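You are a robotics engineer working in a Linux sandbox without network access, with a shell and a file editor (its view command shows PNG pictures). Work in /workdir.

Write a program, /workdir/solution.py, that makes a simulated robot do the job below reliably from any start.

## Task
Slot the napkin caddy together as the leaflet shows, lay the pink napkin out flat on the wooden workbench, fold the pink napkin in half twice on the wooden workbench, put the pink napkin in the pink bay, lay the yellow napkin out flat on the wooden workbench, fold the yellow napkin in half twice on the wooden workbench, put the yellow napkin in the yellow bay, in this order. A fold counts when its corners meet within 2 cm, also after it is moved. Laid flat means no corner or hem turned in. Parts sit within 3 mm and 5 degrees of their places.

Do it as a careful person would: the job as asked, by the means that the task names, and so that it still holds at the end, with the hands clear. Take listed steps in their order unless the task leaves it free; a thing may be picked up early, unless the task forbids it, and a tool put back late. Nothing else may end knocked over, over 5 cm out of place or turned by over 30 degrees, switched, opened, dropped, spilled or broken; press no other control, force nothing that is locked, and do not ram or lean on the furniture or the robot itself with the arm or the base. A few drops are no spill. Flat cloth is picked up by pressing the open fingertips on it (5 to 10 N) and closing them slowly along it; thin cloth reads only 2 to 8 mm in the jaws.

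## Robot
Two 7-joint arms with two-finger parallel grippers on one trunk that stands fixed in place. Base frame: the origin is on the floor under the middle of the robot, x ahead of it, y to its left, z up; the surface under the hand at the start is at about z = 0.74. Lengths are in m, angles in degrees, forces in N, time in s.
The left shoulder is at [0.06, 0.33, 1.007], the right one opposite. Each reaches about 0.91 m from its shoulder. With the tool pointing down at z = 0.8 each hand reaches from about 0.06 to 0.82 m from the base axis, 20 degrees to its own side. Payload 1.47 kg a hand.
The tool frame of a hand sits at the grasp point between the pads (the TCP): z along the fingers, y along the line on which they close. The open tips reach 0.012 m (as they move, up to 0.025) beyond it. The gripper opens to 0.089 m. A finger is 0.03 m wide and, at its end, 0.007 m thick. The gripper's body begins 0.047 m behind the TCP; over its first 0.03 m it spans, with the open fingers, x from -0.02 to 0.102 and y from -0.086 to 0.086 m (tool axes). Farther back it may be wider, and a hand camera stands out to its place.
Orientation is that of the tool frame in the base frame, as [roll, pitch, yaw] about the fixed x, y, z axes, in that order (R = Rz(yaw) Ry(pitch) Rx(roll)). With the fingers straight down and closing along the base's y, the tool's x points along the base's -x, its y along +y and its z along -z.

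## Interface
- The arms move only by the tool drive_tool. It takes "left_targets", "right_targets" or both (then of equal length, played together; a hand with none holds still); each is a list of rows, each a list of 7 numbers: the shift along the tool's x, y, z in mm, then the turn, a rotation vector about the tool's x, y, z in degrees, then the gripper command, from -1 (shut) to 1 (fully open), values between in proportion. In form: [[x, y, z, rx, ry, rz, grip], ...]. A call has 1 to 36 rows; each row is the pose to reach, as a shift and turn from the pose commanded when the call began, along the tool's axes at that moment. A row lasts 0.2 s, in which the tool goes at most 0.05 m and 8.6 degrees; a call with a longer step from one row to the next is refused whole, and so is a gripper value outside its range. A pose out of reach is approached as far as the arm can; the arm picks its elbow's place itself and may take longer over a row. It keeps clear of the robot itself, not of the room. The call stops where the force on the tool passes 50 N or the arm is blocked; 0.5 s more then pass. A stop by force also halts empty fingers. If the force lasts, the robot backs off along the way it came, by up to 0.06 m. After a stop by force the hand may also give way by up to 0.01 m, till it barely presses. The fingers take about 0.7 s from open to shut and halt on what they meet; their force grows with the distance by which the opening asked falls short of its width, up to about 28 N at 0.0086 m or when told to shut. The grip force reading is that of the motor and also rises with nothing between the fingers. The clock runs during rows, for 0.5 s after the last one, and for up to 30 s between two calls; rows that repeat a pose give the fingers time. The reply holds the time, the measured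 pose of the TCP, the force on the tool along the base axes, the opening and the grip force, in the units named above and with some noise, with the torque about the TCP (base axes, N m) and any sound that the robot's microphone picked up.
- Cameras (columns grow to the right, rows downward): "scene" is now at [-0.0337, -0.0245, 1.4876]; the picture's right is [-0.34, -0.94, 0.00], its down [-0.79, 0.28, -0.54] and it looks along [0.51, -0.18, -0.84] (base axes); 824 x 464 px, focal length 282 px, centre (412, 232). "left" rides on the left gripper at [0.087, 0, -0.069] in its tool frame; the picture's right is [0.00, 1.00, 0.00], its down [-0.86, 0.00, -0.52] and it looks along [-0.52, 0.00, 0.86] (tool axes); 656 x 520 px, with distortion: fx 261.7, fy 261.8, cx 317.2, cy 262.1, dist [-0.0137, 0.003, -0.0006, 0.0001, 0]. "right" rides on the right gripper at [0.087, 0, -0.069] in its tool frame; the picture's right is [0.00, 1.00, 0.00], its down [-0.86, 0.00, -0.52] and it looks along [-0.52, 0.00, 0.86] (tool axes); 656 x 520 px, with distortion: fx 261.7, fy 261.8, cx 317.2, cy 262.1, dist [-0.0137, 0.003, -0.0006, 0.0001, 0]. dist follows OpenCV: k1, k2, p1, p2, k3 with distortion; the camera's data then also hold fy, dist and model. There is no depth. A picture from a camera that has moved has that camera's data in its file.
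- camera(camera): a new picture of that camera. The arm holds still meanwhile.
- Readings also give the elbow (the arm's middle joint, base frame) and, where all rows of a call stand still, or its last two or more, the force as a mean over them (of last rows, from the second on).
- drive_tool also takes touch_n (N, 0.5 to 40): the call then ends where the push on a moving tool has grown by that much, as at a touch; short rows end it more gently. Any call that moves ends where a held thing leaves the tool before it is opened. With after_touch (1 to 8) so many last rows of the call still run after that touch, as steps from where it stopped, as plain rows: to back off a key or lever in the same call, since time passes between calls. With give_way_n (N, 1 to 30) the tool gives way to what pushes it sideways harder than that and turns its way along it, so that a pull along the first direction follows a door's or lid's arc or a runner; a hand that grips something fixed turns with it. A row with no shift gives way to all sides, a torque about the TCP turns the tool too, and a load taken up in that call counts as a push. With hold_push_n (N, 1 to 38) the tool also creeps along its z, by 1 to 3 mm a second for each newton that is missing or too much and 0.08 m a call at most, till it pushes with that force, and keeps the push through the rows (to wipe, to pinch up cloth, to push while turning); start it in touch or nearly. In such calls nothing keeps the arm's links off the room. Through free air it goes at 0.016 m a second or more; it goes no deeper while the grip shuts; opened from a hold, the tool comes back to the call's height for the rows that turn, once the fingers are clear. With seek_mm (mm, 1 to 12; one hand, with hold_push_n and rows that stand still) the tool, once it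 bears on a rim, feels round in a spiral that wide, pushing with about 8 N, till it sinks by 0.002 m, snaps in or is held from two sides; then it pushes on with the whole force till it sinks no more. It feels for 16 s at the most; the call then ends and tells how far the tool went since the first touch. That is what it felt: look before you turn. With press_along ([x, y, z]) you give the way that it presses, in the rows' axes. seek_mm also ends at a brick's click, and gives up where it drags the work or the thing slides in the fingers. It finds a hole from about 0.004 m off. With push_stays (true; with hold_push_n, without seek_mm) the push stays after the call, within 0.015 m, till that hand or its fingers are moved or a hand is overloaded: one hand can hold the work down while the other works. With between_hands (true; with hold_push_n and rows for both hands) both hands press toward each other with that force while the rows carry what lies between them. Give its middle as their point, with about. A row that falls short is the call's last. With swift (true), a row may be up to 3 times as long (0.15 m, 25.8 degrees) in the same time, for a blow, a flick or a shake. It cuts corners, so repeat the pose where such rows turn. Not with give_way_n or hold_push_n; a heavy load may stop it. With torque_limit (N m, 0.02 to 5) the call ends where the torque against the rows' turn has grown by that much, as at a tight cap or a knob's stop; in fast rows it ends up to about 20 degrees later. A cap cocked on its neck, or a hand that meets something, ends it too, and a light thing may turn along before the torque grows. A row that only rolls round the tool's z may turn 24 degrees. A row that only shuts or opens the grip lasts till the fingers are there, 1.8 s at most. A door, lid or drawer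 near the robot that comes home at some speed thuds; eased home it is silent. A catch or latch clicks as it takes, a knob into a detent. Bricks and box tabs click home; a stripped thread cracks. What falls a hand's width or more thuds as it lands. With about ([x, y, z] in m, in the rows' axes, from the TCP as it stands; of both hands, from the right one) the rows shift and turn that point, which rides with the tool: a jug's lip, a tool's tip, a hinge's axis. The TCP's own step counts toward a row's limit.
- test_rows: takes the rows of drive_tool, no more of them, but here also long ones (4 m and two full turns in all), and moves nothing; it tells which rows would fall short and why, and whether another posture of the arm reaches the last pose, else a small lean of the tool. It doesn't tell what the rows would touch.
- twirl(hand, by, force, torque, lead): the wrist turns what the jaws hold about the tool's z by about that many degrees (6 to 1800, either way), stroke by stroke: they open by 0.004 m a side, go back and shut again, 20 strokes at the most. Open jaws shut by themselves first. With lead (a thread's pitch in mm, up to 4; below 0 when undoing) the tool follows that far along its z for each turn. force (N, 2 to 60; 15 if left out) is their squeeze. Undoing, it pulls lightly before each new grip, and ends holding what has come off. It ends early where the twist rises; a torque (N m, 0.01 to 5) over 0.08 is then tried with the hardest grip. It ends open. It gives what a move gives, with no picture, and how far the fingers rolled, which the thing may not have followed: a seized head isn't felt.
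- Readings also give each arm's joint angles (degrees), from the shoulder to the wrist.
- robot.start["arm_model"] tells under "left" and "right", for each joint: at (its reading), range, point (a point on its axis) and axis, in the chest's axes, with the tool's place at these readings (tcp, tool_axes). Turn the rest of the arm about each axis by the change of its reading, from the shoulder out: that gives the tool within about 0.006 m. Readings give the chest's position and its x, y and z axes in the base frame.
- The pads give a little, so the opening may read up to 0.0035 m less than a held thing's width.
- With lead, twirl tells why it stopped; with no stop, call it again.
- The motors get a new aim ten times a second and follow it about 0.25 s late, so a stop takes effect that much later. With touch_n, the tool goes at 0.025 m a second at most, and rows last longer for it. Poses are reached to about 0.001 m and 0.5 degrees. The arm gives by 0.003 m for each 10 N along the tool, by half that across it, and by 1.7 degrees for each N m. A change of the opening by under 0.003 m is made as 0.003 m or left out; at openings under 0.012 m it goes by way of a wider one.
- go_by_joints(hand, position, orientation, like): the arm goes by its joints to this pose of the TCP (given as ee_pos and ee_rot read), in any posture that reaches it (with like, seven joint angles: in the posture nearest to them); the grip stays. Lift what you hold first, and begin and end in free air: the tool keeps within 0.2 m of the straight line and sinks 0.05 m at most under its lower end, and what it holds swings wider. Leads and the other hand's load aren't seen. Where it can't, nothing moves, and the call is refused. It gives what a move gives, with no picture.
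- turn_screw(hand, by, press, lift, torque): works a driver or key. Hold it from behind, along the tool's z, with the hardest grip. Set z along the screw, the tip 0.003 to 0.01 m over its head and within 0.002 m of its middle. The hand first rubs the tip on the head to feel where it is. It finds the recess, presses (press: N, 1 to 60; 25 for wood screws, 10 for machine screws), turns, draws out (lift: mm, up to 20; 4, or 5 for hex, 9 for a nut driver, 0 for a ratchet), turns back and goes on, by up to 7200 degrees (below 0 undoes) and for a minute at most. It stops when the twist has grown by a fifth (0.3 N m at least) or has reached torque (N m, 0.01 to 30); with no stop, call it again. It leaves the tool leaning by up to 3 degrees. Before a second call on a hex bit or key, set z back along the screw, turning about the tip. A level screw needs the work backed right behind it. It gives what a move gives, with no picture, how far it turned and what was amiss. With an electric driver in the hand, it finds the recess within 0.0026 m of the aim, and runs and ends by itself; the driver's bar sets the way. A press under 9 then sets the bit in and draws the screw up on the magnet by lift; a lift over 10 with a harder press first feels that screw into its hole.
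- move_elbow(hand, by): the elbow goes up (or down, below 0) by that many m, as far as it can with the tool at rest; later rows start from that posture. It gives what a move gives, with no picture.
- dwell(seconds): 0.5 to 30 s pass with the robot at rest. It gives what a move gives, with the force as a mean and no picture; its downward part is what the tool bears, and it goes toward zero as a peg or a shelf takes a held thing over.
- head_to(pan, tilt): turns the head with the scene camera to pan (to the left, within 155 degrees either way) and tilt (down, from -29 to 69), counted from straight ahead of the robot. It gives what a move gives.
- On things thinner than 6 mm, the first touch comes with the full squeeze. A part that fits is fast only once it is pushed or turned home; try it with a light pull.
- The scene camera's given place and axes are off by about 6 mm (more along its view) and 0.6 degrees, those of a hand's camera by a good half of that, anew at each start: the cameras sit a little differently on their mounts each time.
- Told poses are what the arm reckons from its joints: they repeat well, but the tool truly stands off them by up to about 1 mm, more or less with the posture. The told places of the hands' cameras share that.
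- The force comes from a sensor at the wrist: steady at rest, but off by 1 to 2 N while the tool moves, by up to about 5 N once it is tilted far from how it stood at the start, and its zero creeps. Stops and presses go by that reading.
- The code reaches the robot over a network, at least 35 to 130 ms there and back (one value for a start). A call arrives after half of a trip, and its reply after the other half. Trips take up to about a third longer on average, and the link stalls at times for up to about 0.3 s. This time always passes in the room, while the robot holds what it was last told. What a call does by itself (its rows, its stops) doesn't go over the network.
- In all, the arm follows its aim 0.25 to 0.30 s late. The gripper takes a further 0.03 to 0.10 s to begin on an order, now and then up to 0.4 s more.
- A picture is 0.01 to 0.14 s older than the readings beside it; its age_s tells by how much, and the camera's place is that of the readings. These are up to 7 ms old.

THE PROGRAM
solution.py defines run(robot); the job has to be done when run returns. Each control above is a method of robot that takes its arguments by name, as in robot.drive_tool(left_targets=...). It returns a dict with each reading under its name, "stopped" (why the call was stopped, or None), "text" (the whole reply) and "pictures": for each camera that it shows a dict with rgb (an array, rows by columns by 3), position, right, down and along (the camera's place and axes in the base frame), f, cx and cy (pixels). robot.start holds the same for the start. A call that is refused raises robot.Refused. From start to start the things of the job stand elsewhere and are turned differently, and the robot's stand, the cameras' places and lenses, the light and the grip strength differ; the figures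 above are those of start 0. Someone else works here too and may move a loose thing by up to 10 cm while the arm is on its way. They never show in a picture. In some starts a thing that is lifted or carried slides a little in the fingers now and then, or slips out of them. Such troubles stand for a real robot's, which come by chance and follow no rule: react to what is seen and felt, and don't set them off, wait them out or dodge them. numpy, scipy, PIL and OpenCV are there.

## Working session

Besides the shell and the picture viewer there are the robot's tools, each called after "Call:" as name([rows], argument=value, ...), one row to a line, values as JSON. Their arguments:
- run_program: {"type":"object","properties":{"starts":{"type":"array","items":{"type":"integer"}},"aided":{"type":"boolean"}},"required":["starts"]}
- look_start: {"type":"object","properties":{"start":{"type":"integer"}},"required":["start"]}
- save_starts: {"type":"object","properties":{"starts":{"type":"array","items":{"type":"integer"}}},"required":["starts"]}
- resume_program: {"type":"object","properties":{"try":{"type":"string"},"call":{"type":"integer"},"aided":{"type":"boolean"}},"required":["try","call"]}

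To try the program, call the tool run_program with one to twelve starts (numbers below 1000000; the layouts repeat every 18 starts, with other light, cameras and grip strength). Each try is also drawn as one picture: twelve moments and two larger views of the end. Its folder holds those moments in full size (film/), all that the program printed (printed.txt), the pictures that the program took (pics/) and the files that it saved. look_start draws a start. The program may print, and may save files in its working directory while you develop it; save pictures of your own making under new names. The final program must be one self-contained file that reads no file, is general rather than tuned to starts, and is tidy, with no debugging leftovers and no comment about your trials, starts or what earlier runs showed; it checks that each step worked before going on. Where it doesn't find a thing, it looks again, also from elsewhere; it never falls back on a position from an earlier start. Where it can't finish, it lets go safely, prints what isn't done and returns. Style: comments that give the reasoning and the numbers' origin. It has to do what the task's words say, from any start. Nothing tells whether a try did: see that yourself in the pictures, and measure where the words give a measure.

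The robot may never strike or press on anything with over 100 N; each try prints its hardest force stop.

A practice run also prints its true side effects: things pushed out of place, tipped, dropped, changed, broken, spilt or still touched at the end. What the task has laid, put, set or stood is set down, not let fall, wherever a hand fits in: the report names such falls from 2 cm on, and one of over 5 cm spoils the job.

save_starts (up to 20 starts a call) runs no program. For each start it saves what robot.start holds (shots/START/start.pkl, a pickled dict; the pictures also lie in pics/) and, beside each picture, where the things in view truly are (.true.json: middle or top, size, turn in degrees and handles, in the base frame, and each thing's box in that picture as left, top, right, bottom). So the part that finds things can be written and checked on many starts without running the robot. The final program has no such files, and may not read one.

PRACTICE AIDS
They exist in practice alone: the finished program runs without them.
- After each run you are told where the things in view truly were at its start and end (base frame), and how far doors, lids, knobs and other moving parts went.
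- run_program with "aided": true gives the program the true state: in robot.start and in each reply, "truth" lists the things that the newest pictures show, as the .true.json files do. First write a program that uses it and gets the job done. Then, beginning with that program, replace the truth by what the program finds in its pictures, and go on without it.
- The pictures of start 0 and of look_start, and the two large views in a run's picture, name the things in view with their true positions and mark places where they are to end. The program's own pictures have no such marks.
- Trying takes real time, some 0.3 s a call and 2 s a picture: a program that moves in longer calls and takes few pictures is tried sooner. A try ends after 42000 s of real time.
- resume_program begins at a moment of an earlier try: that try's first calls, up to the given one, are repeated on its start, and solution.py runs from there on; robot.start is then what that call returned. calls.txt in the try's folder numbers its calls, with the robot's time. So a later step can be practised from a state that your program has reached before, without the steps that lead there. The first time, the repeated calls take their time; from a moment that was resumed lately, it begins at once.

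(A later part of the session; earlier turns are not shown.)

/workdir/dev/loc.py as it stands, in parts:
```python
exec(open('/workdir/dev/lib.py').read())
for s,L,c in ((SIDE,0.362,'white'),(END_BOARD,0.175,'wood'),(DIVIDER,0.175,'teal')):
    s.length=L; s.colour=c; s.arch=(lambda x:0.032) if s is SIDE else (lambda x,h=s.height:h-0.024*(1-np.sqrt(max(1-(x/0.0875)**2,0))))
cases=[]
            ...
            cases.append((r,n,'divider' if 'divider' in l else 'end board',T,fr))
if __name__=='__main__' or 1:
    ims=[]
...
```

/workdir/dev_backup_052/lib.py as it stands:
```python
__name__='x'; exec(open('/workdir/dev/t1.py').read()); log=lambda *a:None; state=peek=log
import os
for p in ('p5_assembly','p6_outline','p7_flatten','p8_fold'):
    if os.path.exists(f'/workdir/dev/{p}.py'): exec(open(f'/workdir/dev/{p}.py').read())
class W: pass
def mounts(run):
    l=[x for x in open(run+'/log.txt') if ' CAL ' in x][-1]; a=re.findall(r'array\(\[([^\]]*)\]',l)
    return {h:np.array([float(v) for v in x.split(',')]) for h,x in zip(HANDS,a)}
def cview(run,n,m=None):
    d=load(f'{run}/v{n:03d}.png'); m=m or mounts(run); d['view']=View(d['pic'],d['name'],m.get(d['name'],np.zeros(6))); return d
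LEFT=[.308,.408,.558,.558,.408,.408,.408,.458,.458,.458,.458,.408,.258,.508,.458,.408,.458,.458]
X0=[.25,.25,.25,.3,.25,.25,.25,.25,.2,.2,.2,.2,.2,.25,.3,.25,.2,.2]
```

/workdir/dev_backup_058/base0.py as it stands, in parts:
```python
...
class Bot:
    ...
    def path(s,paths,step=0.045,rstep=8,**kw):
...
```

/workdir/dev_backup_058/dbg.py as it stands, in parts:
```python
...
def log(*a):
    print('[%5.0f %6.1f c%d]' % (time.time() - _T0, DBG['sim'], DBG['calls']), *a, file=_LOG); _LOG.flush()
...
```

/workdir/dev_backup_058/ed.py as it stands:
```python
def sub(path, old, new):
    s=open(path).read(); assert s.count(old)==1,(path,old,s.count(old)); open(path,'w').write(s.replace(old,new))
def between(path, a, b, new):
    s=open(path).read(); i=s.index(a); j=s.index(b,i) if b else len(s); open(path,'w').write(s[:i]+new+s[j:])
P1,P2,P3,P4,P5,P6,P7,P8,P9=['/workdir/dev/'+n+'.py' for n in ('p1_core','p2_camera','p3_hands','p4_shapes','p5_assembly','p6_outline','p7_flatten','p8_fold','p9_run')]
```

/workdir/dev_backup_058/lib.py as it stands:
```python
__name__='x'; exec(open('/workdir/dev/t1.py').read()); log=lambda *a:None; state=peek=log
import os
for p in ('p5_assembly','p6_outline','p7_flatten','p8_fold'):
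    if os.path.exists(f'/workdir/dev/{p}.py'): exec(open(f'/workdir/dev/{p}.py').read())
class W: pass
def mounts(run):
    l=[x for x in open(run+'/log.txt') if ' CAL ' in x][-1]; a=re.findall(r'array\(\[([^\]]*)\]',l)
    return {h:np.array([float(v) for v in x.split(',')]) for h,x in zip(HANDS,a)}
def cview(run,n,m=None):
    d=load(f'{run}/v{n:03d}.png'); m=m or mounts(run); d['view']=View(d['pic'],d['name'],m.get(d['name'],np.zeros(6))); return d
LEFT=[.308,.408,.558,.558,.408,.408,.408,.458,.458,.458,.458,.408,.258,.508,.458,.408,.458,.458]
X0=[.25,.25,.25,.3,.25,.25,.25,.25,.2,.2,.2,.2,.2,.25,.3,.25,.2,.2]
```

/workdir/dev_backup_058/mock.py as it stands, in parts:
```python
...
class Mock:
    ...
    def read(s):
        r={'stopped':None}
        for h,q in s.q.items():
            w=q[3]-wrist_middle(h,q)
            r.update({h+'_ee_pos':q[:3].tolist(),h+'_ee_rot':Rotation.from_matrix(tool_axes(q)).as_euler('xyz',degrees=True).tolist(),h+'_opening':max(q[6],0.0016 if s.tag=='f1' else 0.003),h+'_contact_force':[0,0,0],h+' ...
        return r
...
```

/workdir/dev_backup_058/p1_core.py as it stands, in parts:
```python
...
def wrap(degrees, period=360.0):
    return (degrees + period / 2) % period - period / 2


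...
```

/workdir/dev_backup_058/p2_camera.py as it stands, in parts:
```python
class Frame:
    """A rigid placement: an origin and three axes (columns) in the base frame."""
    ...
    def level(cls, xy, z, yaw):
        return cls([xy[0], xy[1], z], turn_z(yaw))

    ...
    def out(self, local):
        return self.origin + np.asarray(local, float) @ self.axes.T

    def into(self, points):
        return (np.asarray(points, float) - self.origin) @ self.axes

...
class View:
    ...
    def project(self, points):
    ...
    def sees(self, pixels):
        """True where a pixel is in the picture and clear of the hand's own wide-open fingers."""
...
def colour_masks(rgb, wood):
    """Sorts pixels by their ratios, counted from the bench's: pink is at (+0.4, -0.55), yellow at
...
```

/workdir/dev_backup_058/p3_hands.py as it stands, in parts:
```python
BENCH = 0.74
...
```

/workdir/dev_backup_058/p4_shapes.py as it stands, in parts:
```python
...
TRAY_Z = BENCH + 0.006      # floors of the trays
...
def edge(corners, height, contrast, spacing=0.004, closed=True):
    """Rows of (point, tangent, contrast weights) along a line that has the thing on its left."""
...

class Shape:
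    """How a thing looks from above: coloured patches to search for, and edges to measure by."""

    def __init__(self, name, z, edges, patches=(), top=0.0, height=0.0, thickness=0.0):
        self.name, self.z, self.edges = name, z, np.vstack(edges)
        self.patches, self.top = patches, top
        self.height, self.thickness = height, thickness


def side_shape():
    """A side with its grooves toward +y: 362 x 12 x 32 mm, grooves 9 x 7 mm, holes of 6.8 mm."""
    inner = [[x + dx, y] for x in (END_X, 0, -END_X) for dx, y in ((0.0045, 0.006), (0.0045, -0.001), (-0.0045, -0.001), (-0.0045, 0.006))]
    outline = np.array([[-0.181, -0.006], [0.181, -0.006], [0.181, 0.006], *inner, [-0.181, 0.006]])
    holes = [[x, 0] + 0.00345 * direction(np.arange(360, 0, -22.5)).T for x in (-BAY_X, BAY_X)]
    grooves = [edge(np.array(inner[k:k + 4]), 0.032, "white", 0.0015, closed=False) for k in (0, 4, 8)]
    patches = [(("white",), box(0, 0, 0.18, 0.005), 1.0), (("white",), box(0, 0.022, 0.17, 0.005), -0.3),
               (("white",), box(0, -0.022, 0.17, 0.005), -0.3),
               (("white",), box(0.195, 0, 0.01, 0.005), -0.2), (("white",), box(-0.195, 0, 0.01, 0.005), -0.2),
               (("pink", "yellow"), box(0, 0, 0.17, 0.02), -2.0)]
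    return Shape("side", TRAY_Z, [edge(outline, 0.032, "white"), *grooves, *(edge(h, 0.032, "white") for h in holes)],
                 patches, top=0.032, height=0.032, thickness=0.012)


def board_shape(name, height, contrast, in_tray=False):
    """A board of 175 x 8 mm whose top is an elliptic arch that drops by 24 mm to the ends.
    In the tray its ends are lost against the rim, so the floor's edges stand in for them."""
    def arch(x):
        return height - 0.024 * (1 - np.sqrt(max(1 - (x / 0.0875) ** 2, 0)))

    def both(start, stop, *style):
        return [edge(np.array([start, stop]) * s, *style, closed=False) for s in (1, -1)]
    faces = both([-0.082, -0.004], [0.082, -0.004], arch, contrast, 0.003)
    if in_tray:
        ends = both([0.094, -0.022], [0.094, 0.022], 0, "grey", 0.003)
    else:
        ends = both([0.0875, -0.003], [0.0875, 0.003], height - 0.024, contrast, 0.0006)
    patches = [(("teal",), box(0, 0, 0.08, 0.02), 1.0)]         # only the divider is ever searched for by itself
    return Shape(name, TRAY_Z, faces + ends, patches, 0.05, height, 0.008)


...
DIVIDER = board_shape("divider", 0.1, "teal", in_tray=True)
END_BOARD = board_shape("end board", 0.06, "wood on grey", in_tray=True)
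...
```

View /workdir/dev/v.png

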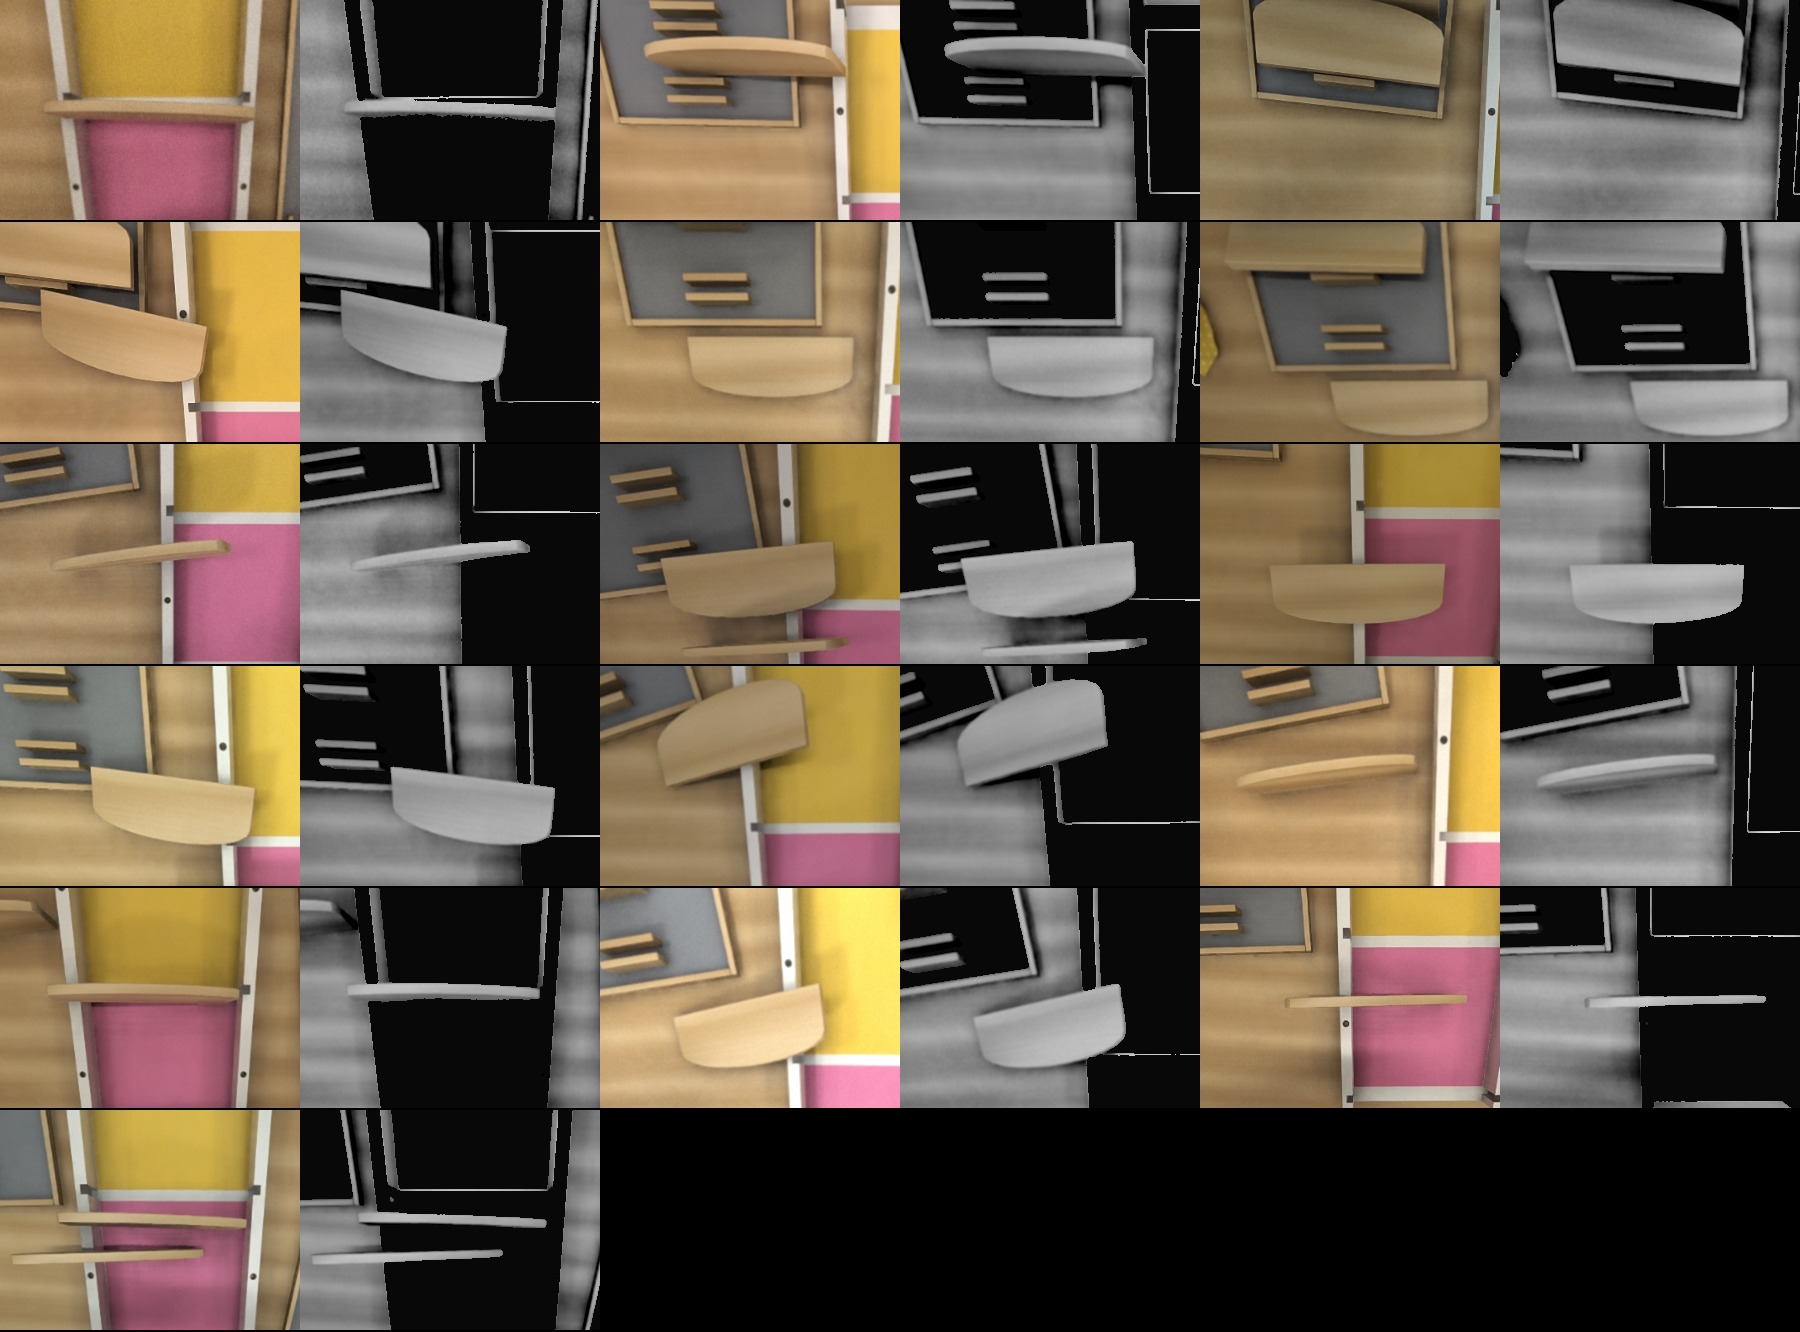

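```bash
cd /workdir; cat > /tmp/e1.py <<'EOF'
exec(open('/workdir/dev/ed.py').read())
between(P4,'class Shape:','def side_shape():','''class Shape:
    """How a thing looks from above: edges to measure by, and coloured patches, top above its underside, to search for."""

    def __init__(self, name, z, edges, patches, top=0.0):
        self.name, self.z, self.edges, self.patches, self.top = name, z, np.vstack(edges), patches, top


class Part(Shape):
    """A loose part. arch gives the height of its top along its length."""

    def __init__(self, name, colour, length, thickness, arch, edges, patches, top):
        super().__init__(name, TRAY_Z, edges, patches, top)
        self.colour, self.length, self.thickness, self.arch, self.height = colour, length, thickness, arch, arch(0)


''')
sub(P4,'''    return Shape("side", TRAY_Z, [edge(outline, 0.032, "white"), *grooves, *(edge(h, 0.032, "white") for h in holes)],
                 patches, top=0.032, height=0.032, thickness=0.012)''','''    edges = [edge(outline, 0.032, "white"), *grooves, *(edge(h, 0.032, "white") for h in holes)]
    return Part("side", "white", 0.362, 0.012, lambda x: 0.032, edges, patches, 0.032)''')
sub(P4,'''    return Shape(name, TRAY_Z, faces + ends, patches, 0.05, height, 0.008)''','''    return Part(name, contrast.split()[0], 0.175, 0.008, arch, faces + ends, patches, 0.05)''')
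EOF
cat dev/ed.py; python3 /tmp/e1.py
cat > dev/p4b_stray.py <<'EOF'


def upper_face(shape, lying):
    """Points on the rim of the face that a part turns upward, and the outward normals there."""
    half, y, rows = shape.length / 2, shape.thickness / 2, []
    for x in np.linspace(-0.87, 0.87, 7) * half:
        top = shape.arch(x)
        rows += [[x, y, top, 0, 0, 1], [x, y, 0, 0, 0, -1]] if lying else [[x, y, top, 0, 1, 0], [x, -y, top, 0, -1, 0]]
    for end, share in itertools.product((1, -1), (0.25, 0.5, 0.75)):
        top = shape.arch(half)
        rows.append([end * half, y, share * top, end, 0, 0] if lying else [end * half, (2 * share - 1) * y, top, end, 0, 0])
    return np.hsplit(np.array(rows), 2)


def stray_in(views, shape, near, known):
    """The best match for a part that came to rest near a frame, standing or lying, other than in the known
    frames, and its score from 0 to 1. Birch has the bench's hue and is only a fifth brighter, so the part is
    told by its rim: many random placements are tried, and the best are bred ever more finely."""
    lights = [np.where(colour_masks(v.rgb, v.wood)[shape.colour], np.log((v.smooth[..., 1] + 1) / v.wood[2]), -2) for v in views]
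    dice = np.random.default_rng(0)

    def placed(guesses):            # each is the part's middle, then its yaw, pitch and roll
        axes = Rotation.from_euler("ZYX", guesses[:, 3:], degrees=True).as_matrix()
        return guesses[:, :3] - axes[:, :, 2] * shape.height / 2, axes

    def scores(guesses, lying, step):
        (origins, axes), (points, normals) = placed(guesses), upper_face(shape, lying)
        inner, outer = (origins[:, None] + (points + s * normals) @ axes.transpose(0, 2, 1) for s in (-min(step, 0.004), step))
        total = 0
        for view, light in zip(views, lights):
            a, b = (cv2.remap(light.astype(np.float32), view.project(p).astype(np.float32), None, cv2.INTER_LINEAR) for p in (inner, outer))
            total += np.clip((a - b) / 0.15, -0.5, 1).mean(1) / len(views)
        taken = [(np.abs(f.into(origins)[:, :2]) < [shape.length / 2, 0.012]).all(1) & (not lying) for f in known]
        return total - np.any(taken, 0) - (origins[:, 2] < BENCH - 0.003)

    found = []
    for roll, turn in ((0, 0), (90, 0), (90, 180)):
        z = BENCH + 0.022 + (shape.thickness if roll else shape.height) / 2
        guesses = dice.normal([*near.xy, z, near.yaw + turn, 0, roll], [0.06, 0.06, 0.015, 12, 9, 8], (30000, 6))
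        for step in np.geomspace(0.008, 0.0015, 14):
            best = guesses[np.argsort(-scores(guesses, roll > 0, step))[:200]]
            guesses = np.vstack([best, np.repeat(best, 15, 0) + dice.normal(0, step * np.array([0.4, 0.4, 0.4, 250, 250, 400]), (3000, 6))])
        origins, axes = placed(best)
        found.append((scores(best, roll > 0, step)[0], len(found), Frame(origins[0], axes[0])))
    score, _, frame = max(found)
    return frame, score
EOF
cat > dev/loc2.py <<'EOF'
import sys
src=open('/workdir/dev/loc.py').read(); exec(src[:src.index("if __name__")].replace("for s,L,c in ((","for s,L,c in () and (("))
exec(open('/workdir/dev/p4b_stray.py').read())
ims=[]
for r,n,name,T,fr in cases[int(sys.argv[1]):int(sys.argv[2])]:
    shape=DIVIDER if name=='divider' else END_BOARD
    k=min(range(len(T)),key=lambda i:np.linalg.norm(np.array(T[i][0][:2])-fr)) if len(T)>1 else 0
    prev=[t for t in cview(r,n-1)['truth'] if t['name']=='caddy '+name]
    k=[i for i in range(len(T)) if not any(np.allclose(T[i][0],p['centre'],atol=0.003) for p in prev)] or [k]; k=k[0]
    t=T[k]; views=[]
    for m in range(n,n+4):
        if os.path.exists(f'{r}/v{m:03d}.png'):
            d=cview(r,m)
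            if d['name']!='scene' and d['view'].sees(d['view'].project(np.array(t[0]))) and any(np.allclose(x['centre'],t[0],atol=0.002) for x in d['truth'] if 'centre' in x): views.append(d['view'])
    known=[Frame.level(x[0][:2],TRAY_Z,x[1]) for i,x in enumerate(T) if i!=k and x[2]<5] or [Frame.level((9,9),0,0)]
    t0=time.time(); f,s=stray_in(views[:3],shape,Frame.level(fr,0.75,-90),known)
    c=f.out([0,0,shape.height/2]); tilt=np.degrees(np.arccos(f.axes[2,2]))
    print(r[-6:],n,name,len(views),'s %.2f'%s,'err',((c-t[0])*1000).round(),'yaw %.1f'%wrap(f.yaw-t[1],180),'tilt %.0f/%d'%(tilt,t[2]),'%.1fs'%(time.time()-t0),flush=True)
EOF
python3 dev/loc2.py 0 14 & python3 dev/loc2.py 14 30 > /tmp/b.txt; wait; cat /tmp/b.txt
```

```text
def sub(path, old, new):
    s=open(path).read(); assert s.count(old)==1,(path,old,s.count(old)); open(path,'w').write(s.replace(old,new))
def between(path, a, b, new):
    s=open(path).read(); i=s.index(a); j=s.index(b,i) if b else len(s); open(path,'w').write(s[:i]+new+s[j:])
P1,P2,P3,P4,P5,P6,P7,P8,P9=['/workdir/dev/'+n+'.py' for n in ('p1_core','p2_camera','p3_hands','p4_shapes','p5_assembly','p6_outline','p7_flatten','p8_fold','p9_run')]
start0 29 end board 1 s 0.96 err [  9. -16. -31.] yaw 0.8 tilt 24/0 1.3s
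start0 33 divider 0 s 0.00 err [ 20.  49. -13.] yaw 15.9 tilt 96/109 0.5s
start1 29 end board 3 s 0.89 err [ 0. -0. -1.] yaw 0.3 tilt 9/12 2.4s
start1 33 divider 1 s 1.00 err [-0.  1. -4.] yaw -0.0 tilt 90/92 1.5s
start2 35 end board 4 s 0.83 err [ 0.  0. -2.] yaw -0.4 tilt 99/90 2.7s
start2 40 end board 4 s 0.90 err [84. 67. -9.] yaw 8.1 tilt 92/93 2.8s
start2 44 divider 1 s 1.00 err [-1. -2. -5.] yaw 0.0 tilt 91/90 1.4s
start3 24 end board 4 s 0.95 err [-1. -1. -3.] yaw -0.2 tilt 86/90 2.8s
start3 29 end board 4 s 0.95 err [-151.  -52.  -20.] yaw 1.7 tilt 88/115 2.3s
start3 33 divider 1 s 0.65 err [-0. -1. -1.] yaw -1.9 tilt 91/90 1.1s
start4 24 end board 4 s 0.65 err [-4. -3. -2.] yaw -0.3 tilt 20/23 2.1s
start4 29 end board 3 s 0.95 err [-1. -0. -2.] yaw 0.5 tilt 91/90 2.0s
start4 33 divider 1 s 1.00 err [-2.  2. -4.] yaw -0.0 tilt 94/90 1.0s
start5 24 end board 2 s 0.84 err [-1. -1. -2.] yaw 0.9 tilt 91/90 1.6s
start5 29 end board 3 s 0.93 err [ 1.  1. -1.] yaw -0.5 tilt 88/92 2.4s
start5 33 divider 1 s 1.00 err [ 1. -0. -4.] yaw 0.7 tilt 84/90 1.2s
start6 29 end board 4 s 0.96 err [-3. -0. -1.] yaw -0.1 tilt 90/92 2.6s
start6 33 divider 1 s 1.00 err [-3. -1. -5.] yaw -1.4 tilt 94/90 1.3s
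start7 24 end board 4 s 0.77 err [-4. -2.  2.] yaw -0.6 tilt 8/0 2.6s
start7 29 end board 1 s 0.98 err [-1. -2. -0.] yaw -0.2 tilt 17/12 1.3s
start7 33 divider 1 s 1.00 err [ 1.  1. -6.] yaw -0.3 tilt 91/89 1.5s
start8 29 end board 3 s 0.71 err [ 2. -3. -0.] yaw 1.0 tilt 88/88 2.8s
start8 33 divider 1 s 1.00 err [ 5.  3. -4.] yaw 1.1 tilt 14/15 1.2s
start9 24 end board 1 s 1.00 err [ -2.  -2. -15.] yaw -0.0 tilt 10/17 1.2s
start9 29 end board 1 s 1.00 err [-1. -0. -5.] yaw -0.8 tilt 9/12 1.2s
start9 33 divider 1 s 1.00 err [ 4.  4. -8.] yaw 1.7 tilt 7/0 1.1s
```

```bash
cd /workdir; cat > dev/p4b_stray.py <<'EOF'


def upper_face(shape, lying):
    """Points on the rim of the face that a part turns upward, and the outward normals there."""
    half, y, rows = shape.length / 2, shape.thickness / 2, []
    for x in np.linspace(-0.87, 0.87, 7) * half:
        top = shape.arch(x)
        rows += [[x, y, top, 0, 0, 1], [x, y, 0, 0, 0, -1]] if lying else [[x, y, top, 0, 1, 0], [x, -y, top, 0, -1, 0]]
    for end, share in itertools.product((1, -1), (0.25, 0.5, 0.75)):
        top = shape.arch(half)
        rows.append([end * half, y, share * top, end, 0, 0] if lying else [end * half, (2 * share - 1) * y, top, end, 0, 0])
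    return np.hsplit(np.array(rows), 2)


def stray_in(views, shape, near, unlikely):
    """The best match for a part that stands or lies near a frame, and its score up to 1; unlikely lists frames
    with what is taken off for standing there. Birch has the bench's hue and is only a fifth brighter, so the
    part is told by its rim: many random placements are tried, and the best are bred ever more finely."""
    lights = [np.where(colour_masks(view.rgb, view.wood)[shape.colour], np.log((view.smooth[..., 1] + 1) / view.wood[2]), -2) for view in views]
    lights = [cv2.GaussianBlur(light.astype(np.float32), (0, 0), 0.6) for light in lights]
    dice = np.random.default_rng(0)

    def placed(guesses):            # each is the part's middle, then its yaw, pitch and roll
        axes = Rotation.from_euler("ZYX", guesses[:, 3:], degrees=True).as_matrix()
        return guesses[:, :3] - axes[:, :, 2] * shape.height / 2, axes

    def scores(guesses, lying, step):
        (origins, axes), (points, normals) = placed(guesses), upper_face(shape, lying)
        pairs = [origins[:, None] + (points + s * normals) @ axes.transpose(0, 2, 1) for s in (-min(step, 0.004), step)]
        total = -1.0 * (origins[:, 2] < BENCH - 0.003)
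        for view, light in zip(views, lights):
            pixels = [view.project(places).astype(np.float32) for places in pairs]
            inner, outer = (cv2.remap(light, at, None, cv2.INTER_LINEAR) for at in pixels)
            rise = np.maximum(inner - outer, -0.04) * view.sees(pixels[1])
            total += (rise / (np.abs(rise) + 0.07)).mean(1) / len(views)
        for frame, cost in () if lying else unlikely:
            total -= cost * (np.abs(frame.into(origins)[:, :2]) < [shape.length / 2, 0.012]).all(1)
        return total

    found = []
    for lying, turn in ((False, 0), (True, 0), (True, 180)):
        z = BENCH + 0.022 + (shape.thickness if lying else shape.height) / 2
        guesses = dice.normal([*near.xy, z, near.yaw + turn, 0, 90 * lying], [0.06, 0.06, 0.015, 12, 9, 14 * lying], (32000, 6))
        for step in np.geomspace(0.008, 0.001, 22):
            best = guesses[np.argsort(-scores(guesses, lying, step))[:200]]
            changes = dice.normal(0, step * np.array([0.4, 0.4, 0.5, 30 / shape.length, 45 / shape.length, 600 * lying]), (3000, 6))
            guesses = np.vstack([best, np.repeat(best, 15, 0) + changes])
        origins, axes = placed(best[:1])
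        found.append((scores(best[:1], lying, 0.002)[0], len(found), Frame(origins[0], axes[0])))
    score, _, frame = max(found)
    return frame, score
EOF
sed -i 's/known=\[Frame.level(x\[0\]\[:2\],TRAY_Z,x\[1\]) for i,x in enumerate(T) if i!=k and x\[2\]<5\].*/known=[(Frame.level(x[0][:2],TRAY_Z,x[1]),0.3) for i,x in enumerate(T) if i!=k and x[2]<5]/' dev/loc2.py
python3 dev/loc2.py 0 14 & python3 dev/loc2.py 14 30 > /tmp/b.txt; wait; cat /tmp/b.txt
```

```text
start0 29 end board 1 s 0.85 err [-3. -7.  1.] yaw 2.1 tilt 17/0 1.4s
start0 33 divider 0 s -0.00 err [42. -2. 10.] yaw 0.4 tilt 74/109 0.6s
start1 29 end board 3 s 0.78 err [-0.  0. -0.] yaw 0.6 tilt 10/12 2.9s
start1 33 divider 1 s 0.97 err [ 0.  1. -6.] yaw -0.2 tilt 88/92 1.3s
start2 35 end board 4 s 0.78 err [ 1. -1. -1.] yaw 0.0 tilt 83/90 2.6s
start2 40 end board 4 s 0.81 err [85. 67. -7.] yaw 8.0 tilt 93/93 2.6s
start2 44 divider 1 s 0.97 err [-1. -1. -6.] yaw -0.2 tilt 90/90 1.2s
start3 24 end board 4 s 0.78 err [ 0. -1. -2.] yaw -0.1 tilt 89/90 2.8s
start3 29 end board 4 s 0.79 err [-150.  -52.  -19.] yaw 1.9 tilt 89/115 3.0s
start3 33 divider 1 s 0.63 err [ -1.  -3. -11.] yaw 1.8 tilt 77/90 1.8s
start4 24 end board 4 s 0.48 err [-1. -3. -3.] yaw -0.1 tilt 17/23 2.8s
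start4 29 end board 3 s 0.76 err [-0.  1. -1.] yaw -0.4 tilt 89/90 2.7s
start4 33 divider 1 s 0.96 err [-1.  1. -4.] yaw -0.3 tilt 93/90 1.3s
start5 24 end board 2 s 0.66 err [-0. -1. -3.] yaw 0.9 tilt 88/90 2.2s
start5 29 end board 3 s 0.69 err [ 1.  0. -1.] yaw -0.8 tilt 86/92 2.7s
start5 33 divider 1 s 0.96 err [ 0. -1. -5.] yaw 0.5 tilt 91/90 1.7s
start6 29 end board 4 s 0.66 err [-2. -2. -1.] yaw -0.2 tilt 91/92 3.5s
start6 33 divider 1 s 0.97 err [-3. -1. -7.] yaw -0.9 tilt 90/90 1.3s
start7 24 end board 4 s 0.65 err [-1. -2.  2.] yaw -0.1 tilt 2/0 2.7s
start7 29 end board 1 s 0.88 err [-4. -8. 12.] yaw 1.2 tilt 27/12 1.3s
start7 33 divider 1 s 0.97 err [-0.  2. -3.] yaw -0.6 tilt 91/89 1.3s
start8 29 end board 3 s 0.62 err [ 1. -2. -1.] yaw 0.1 tilt 88/88 3.9s
start8 33 divider 1 s 0.91 err [ 3.  1. -6.] yaw 1.8 tilt 10/15 1.7s
start9 24 end board 1 s 0.91 err [-1. -5.  1.] yaw 0.1 tilt 20/17 1.5s
start9 29 end board 1 s 0.91 err [-1. -0. -3.] yaw -0.8 tilt 7/12 1.3s
start9 33 divider 1 s 0.85 err [ -8. -20.  18.] yaw -4.0 tilt 10/0 1.3s
```

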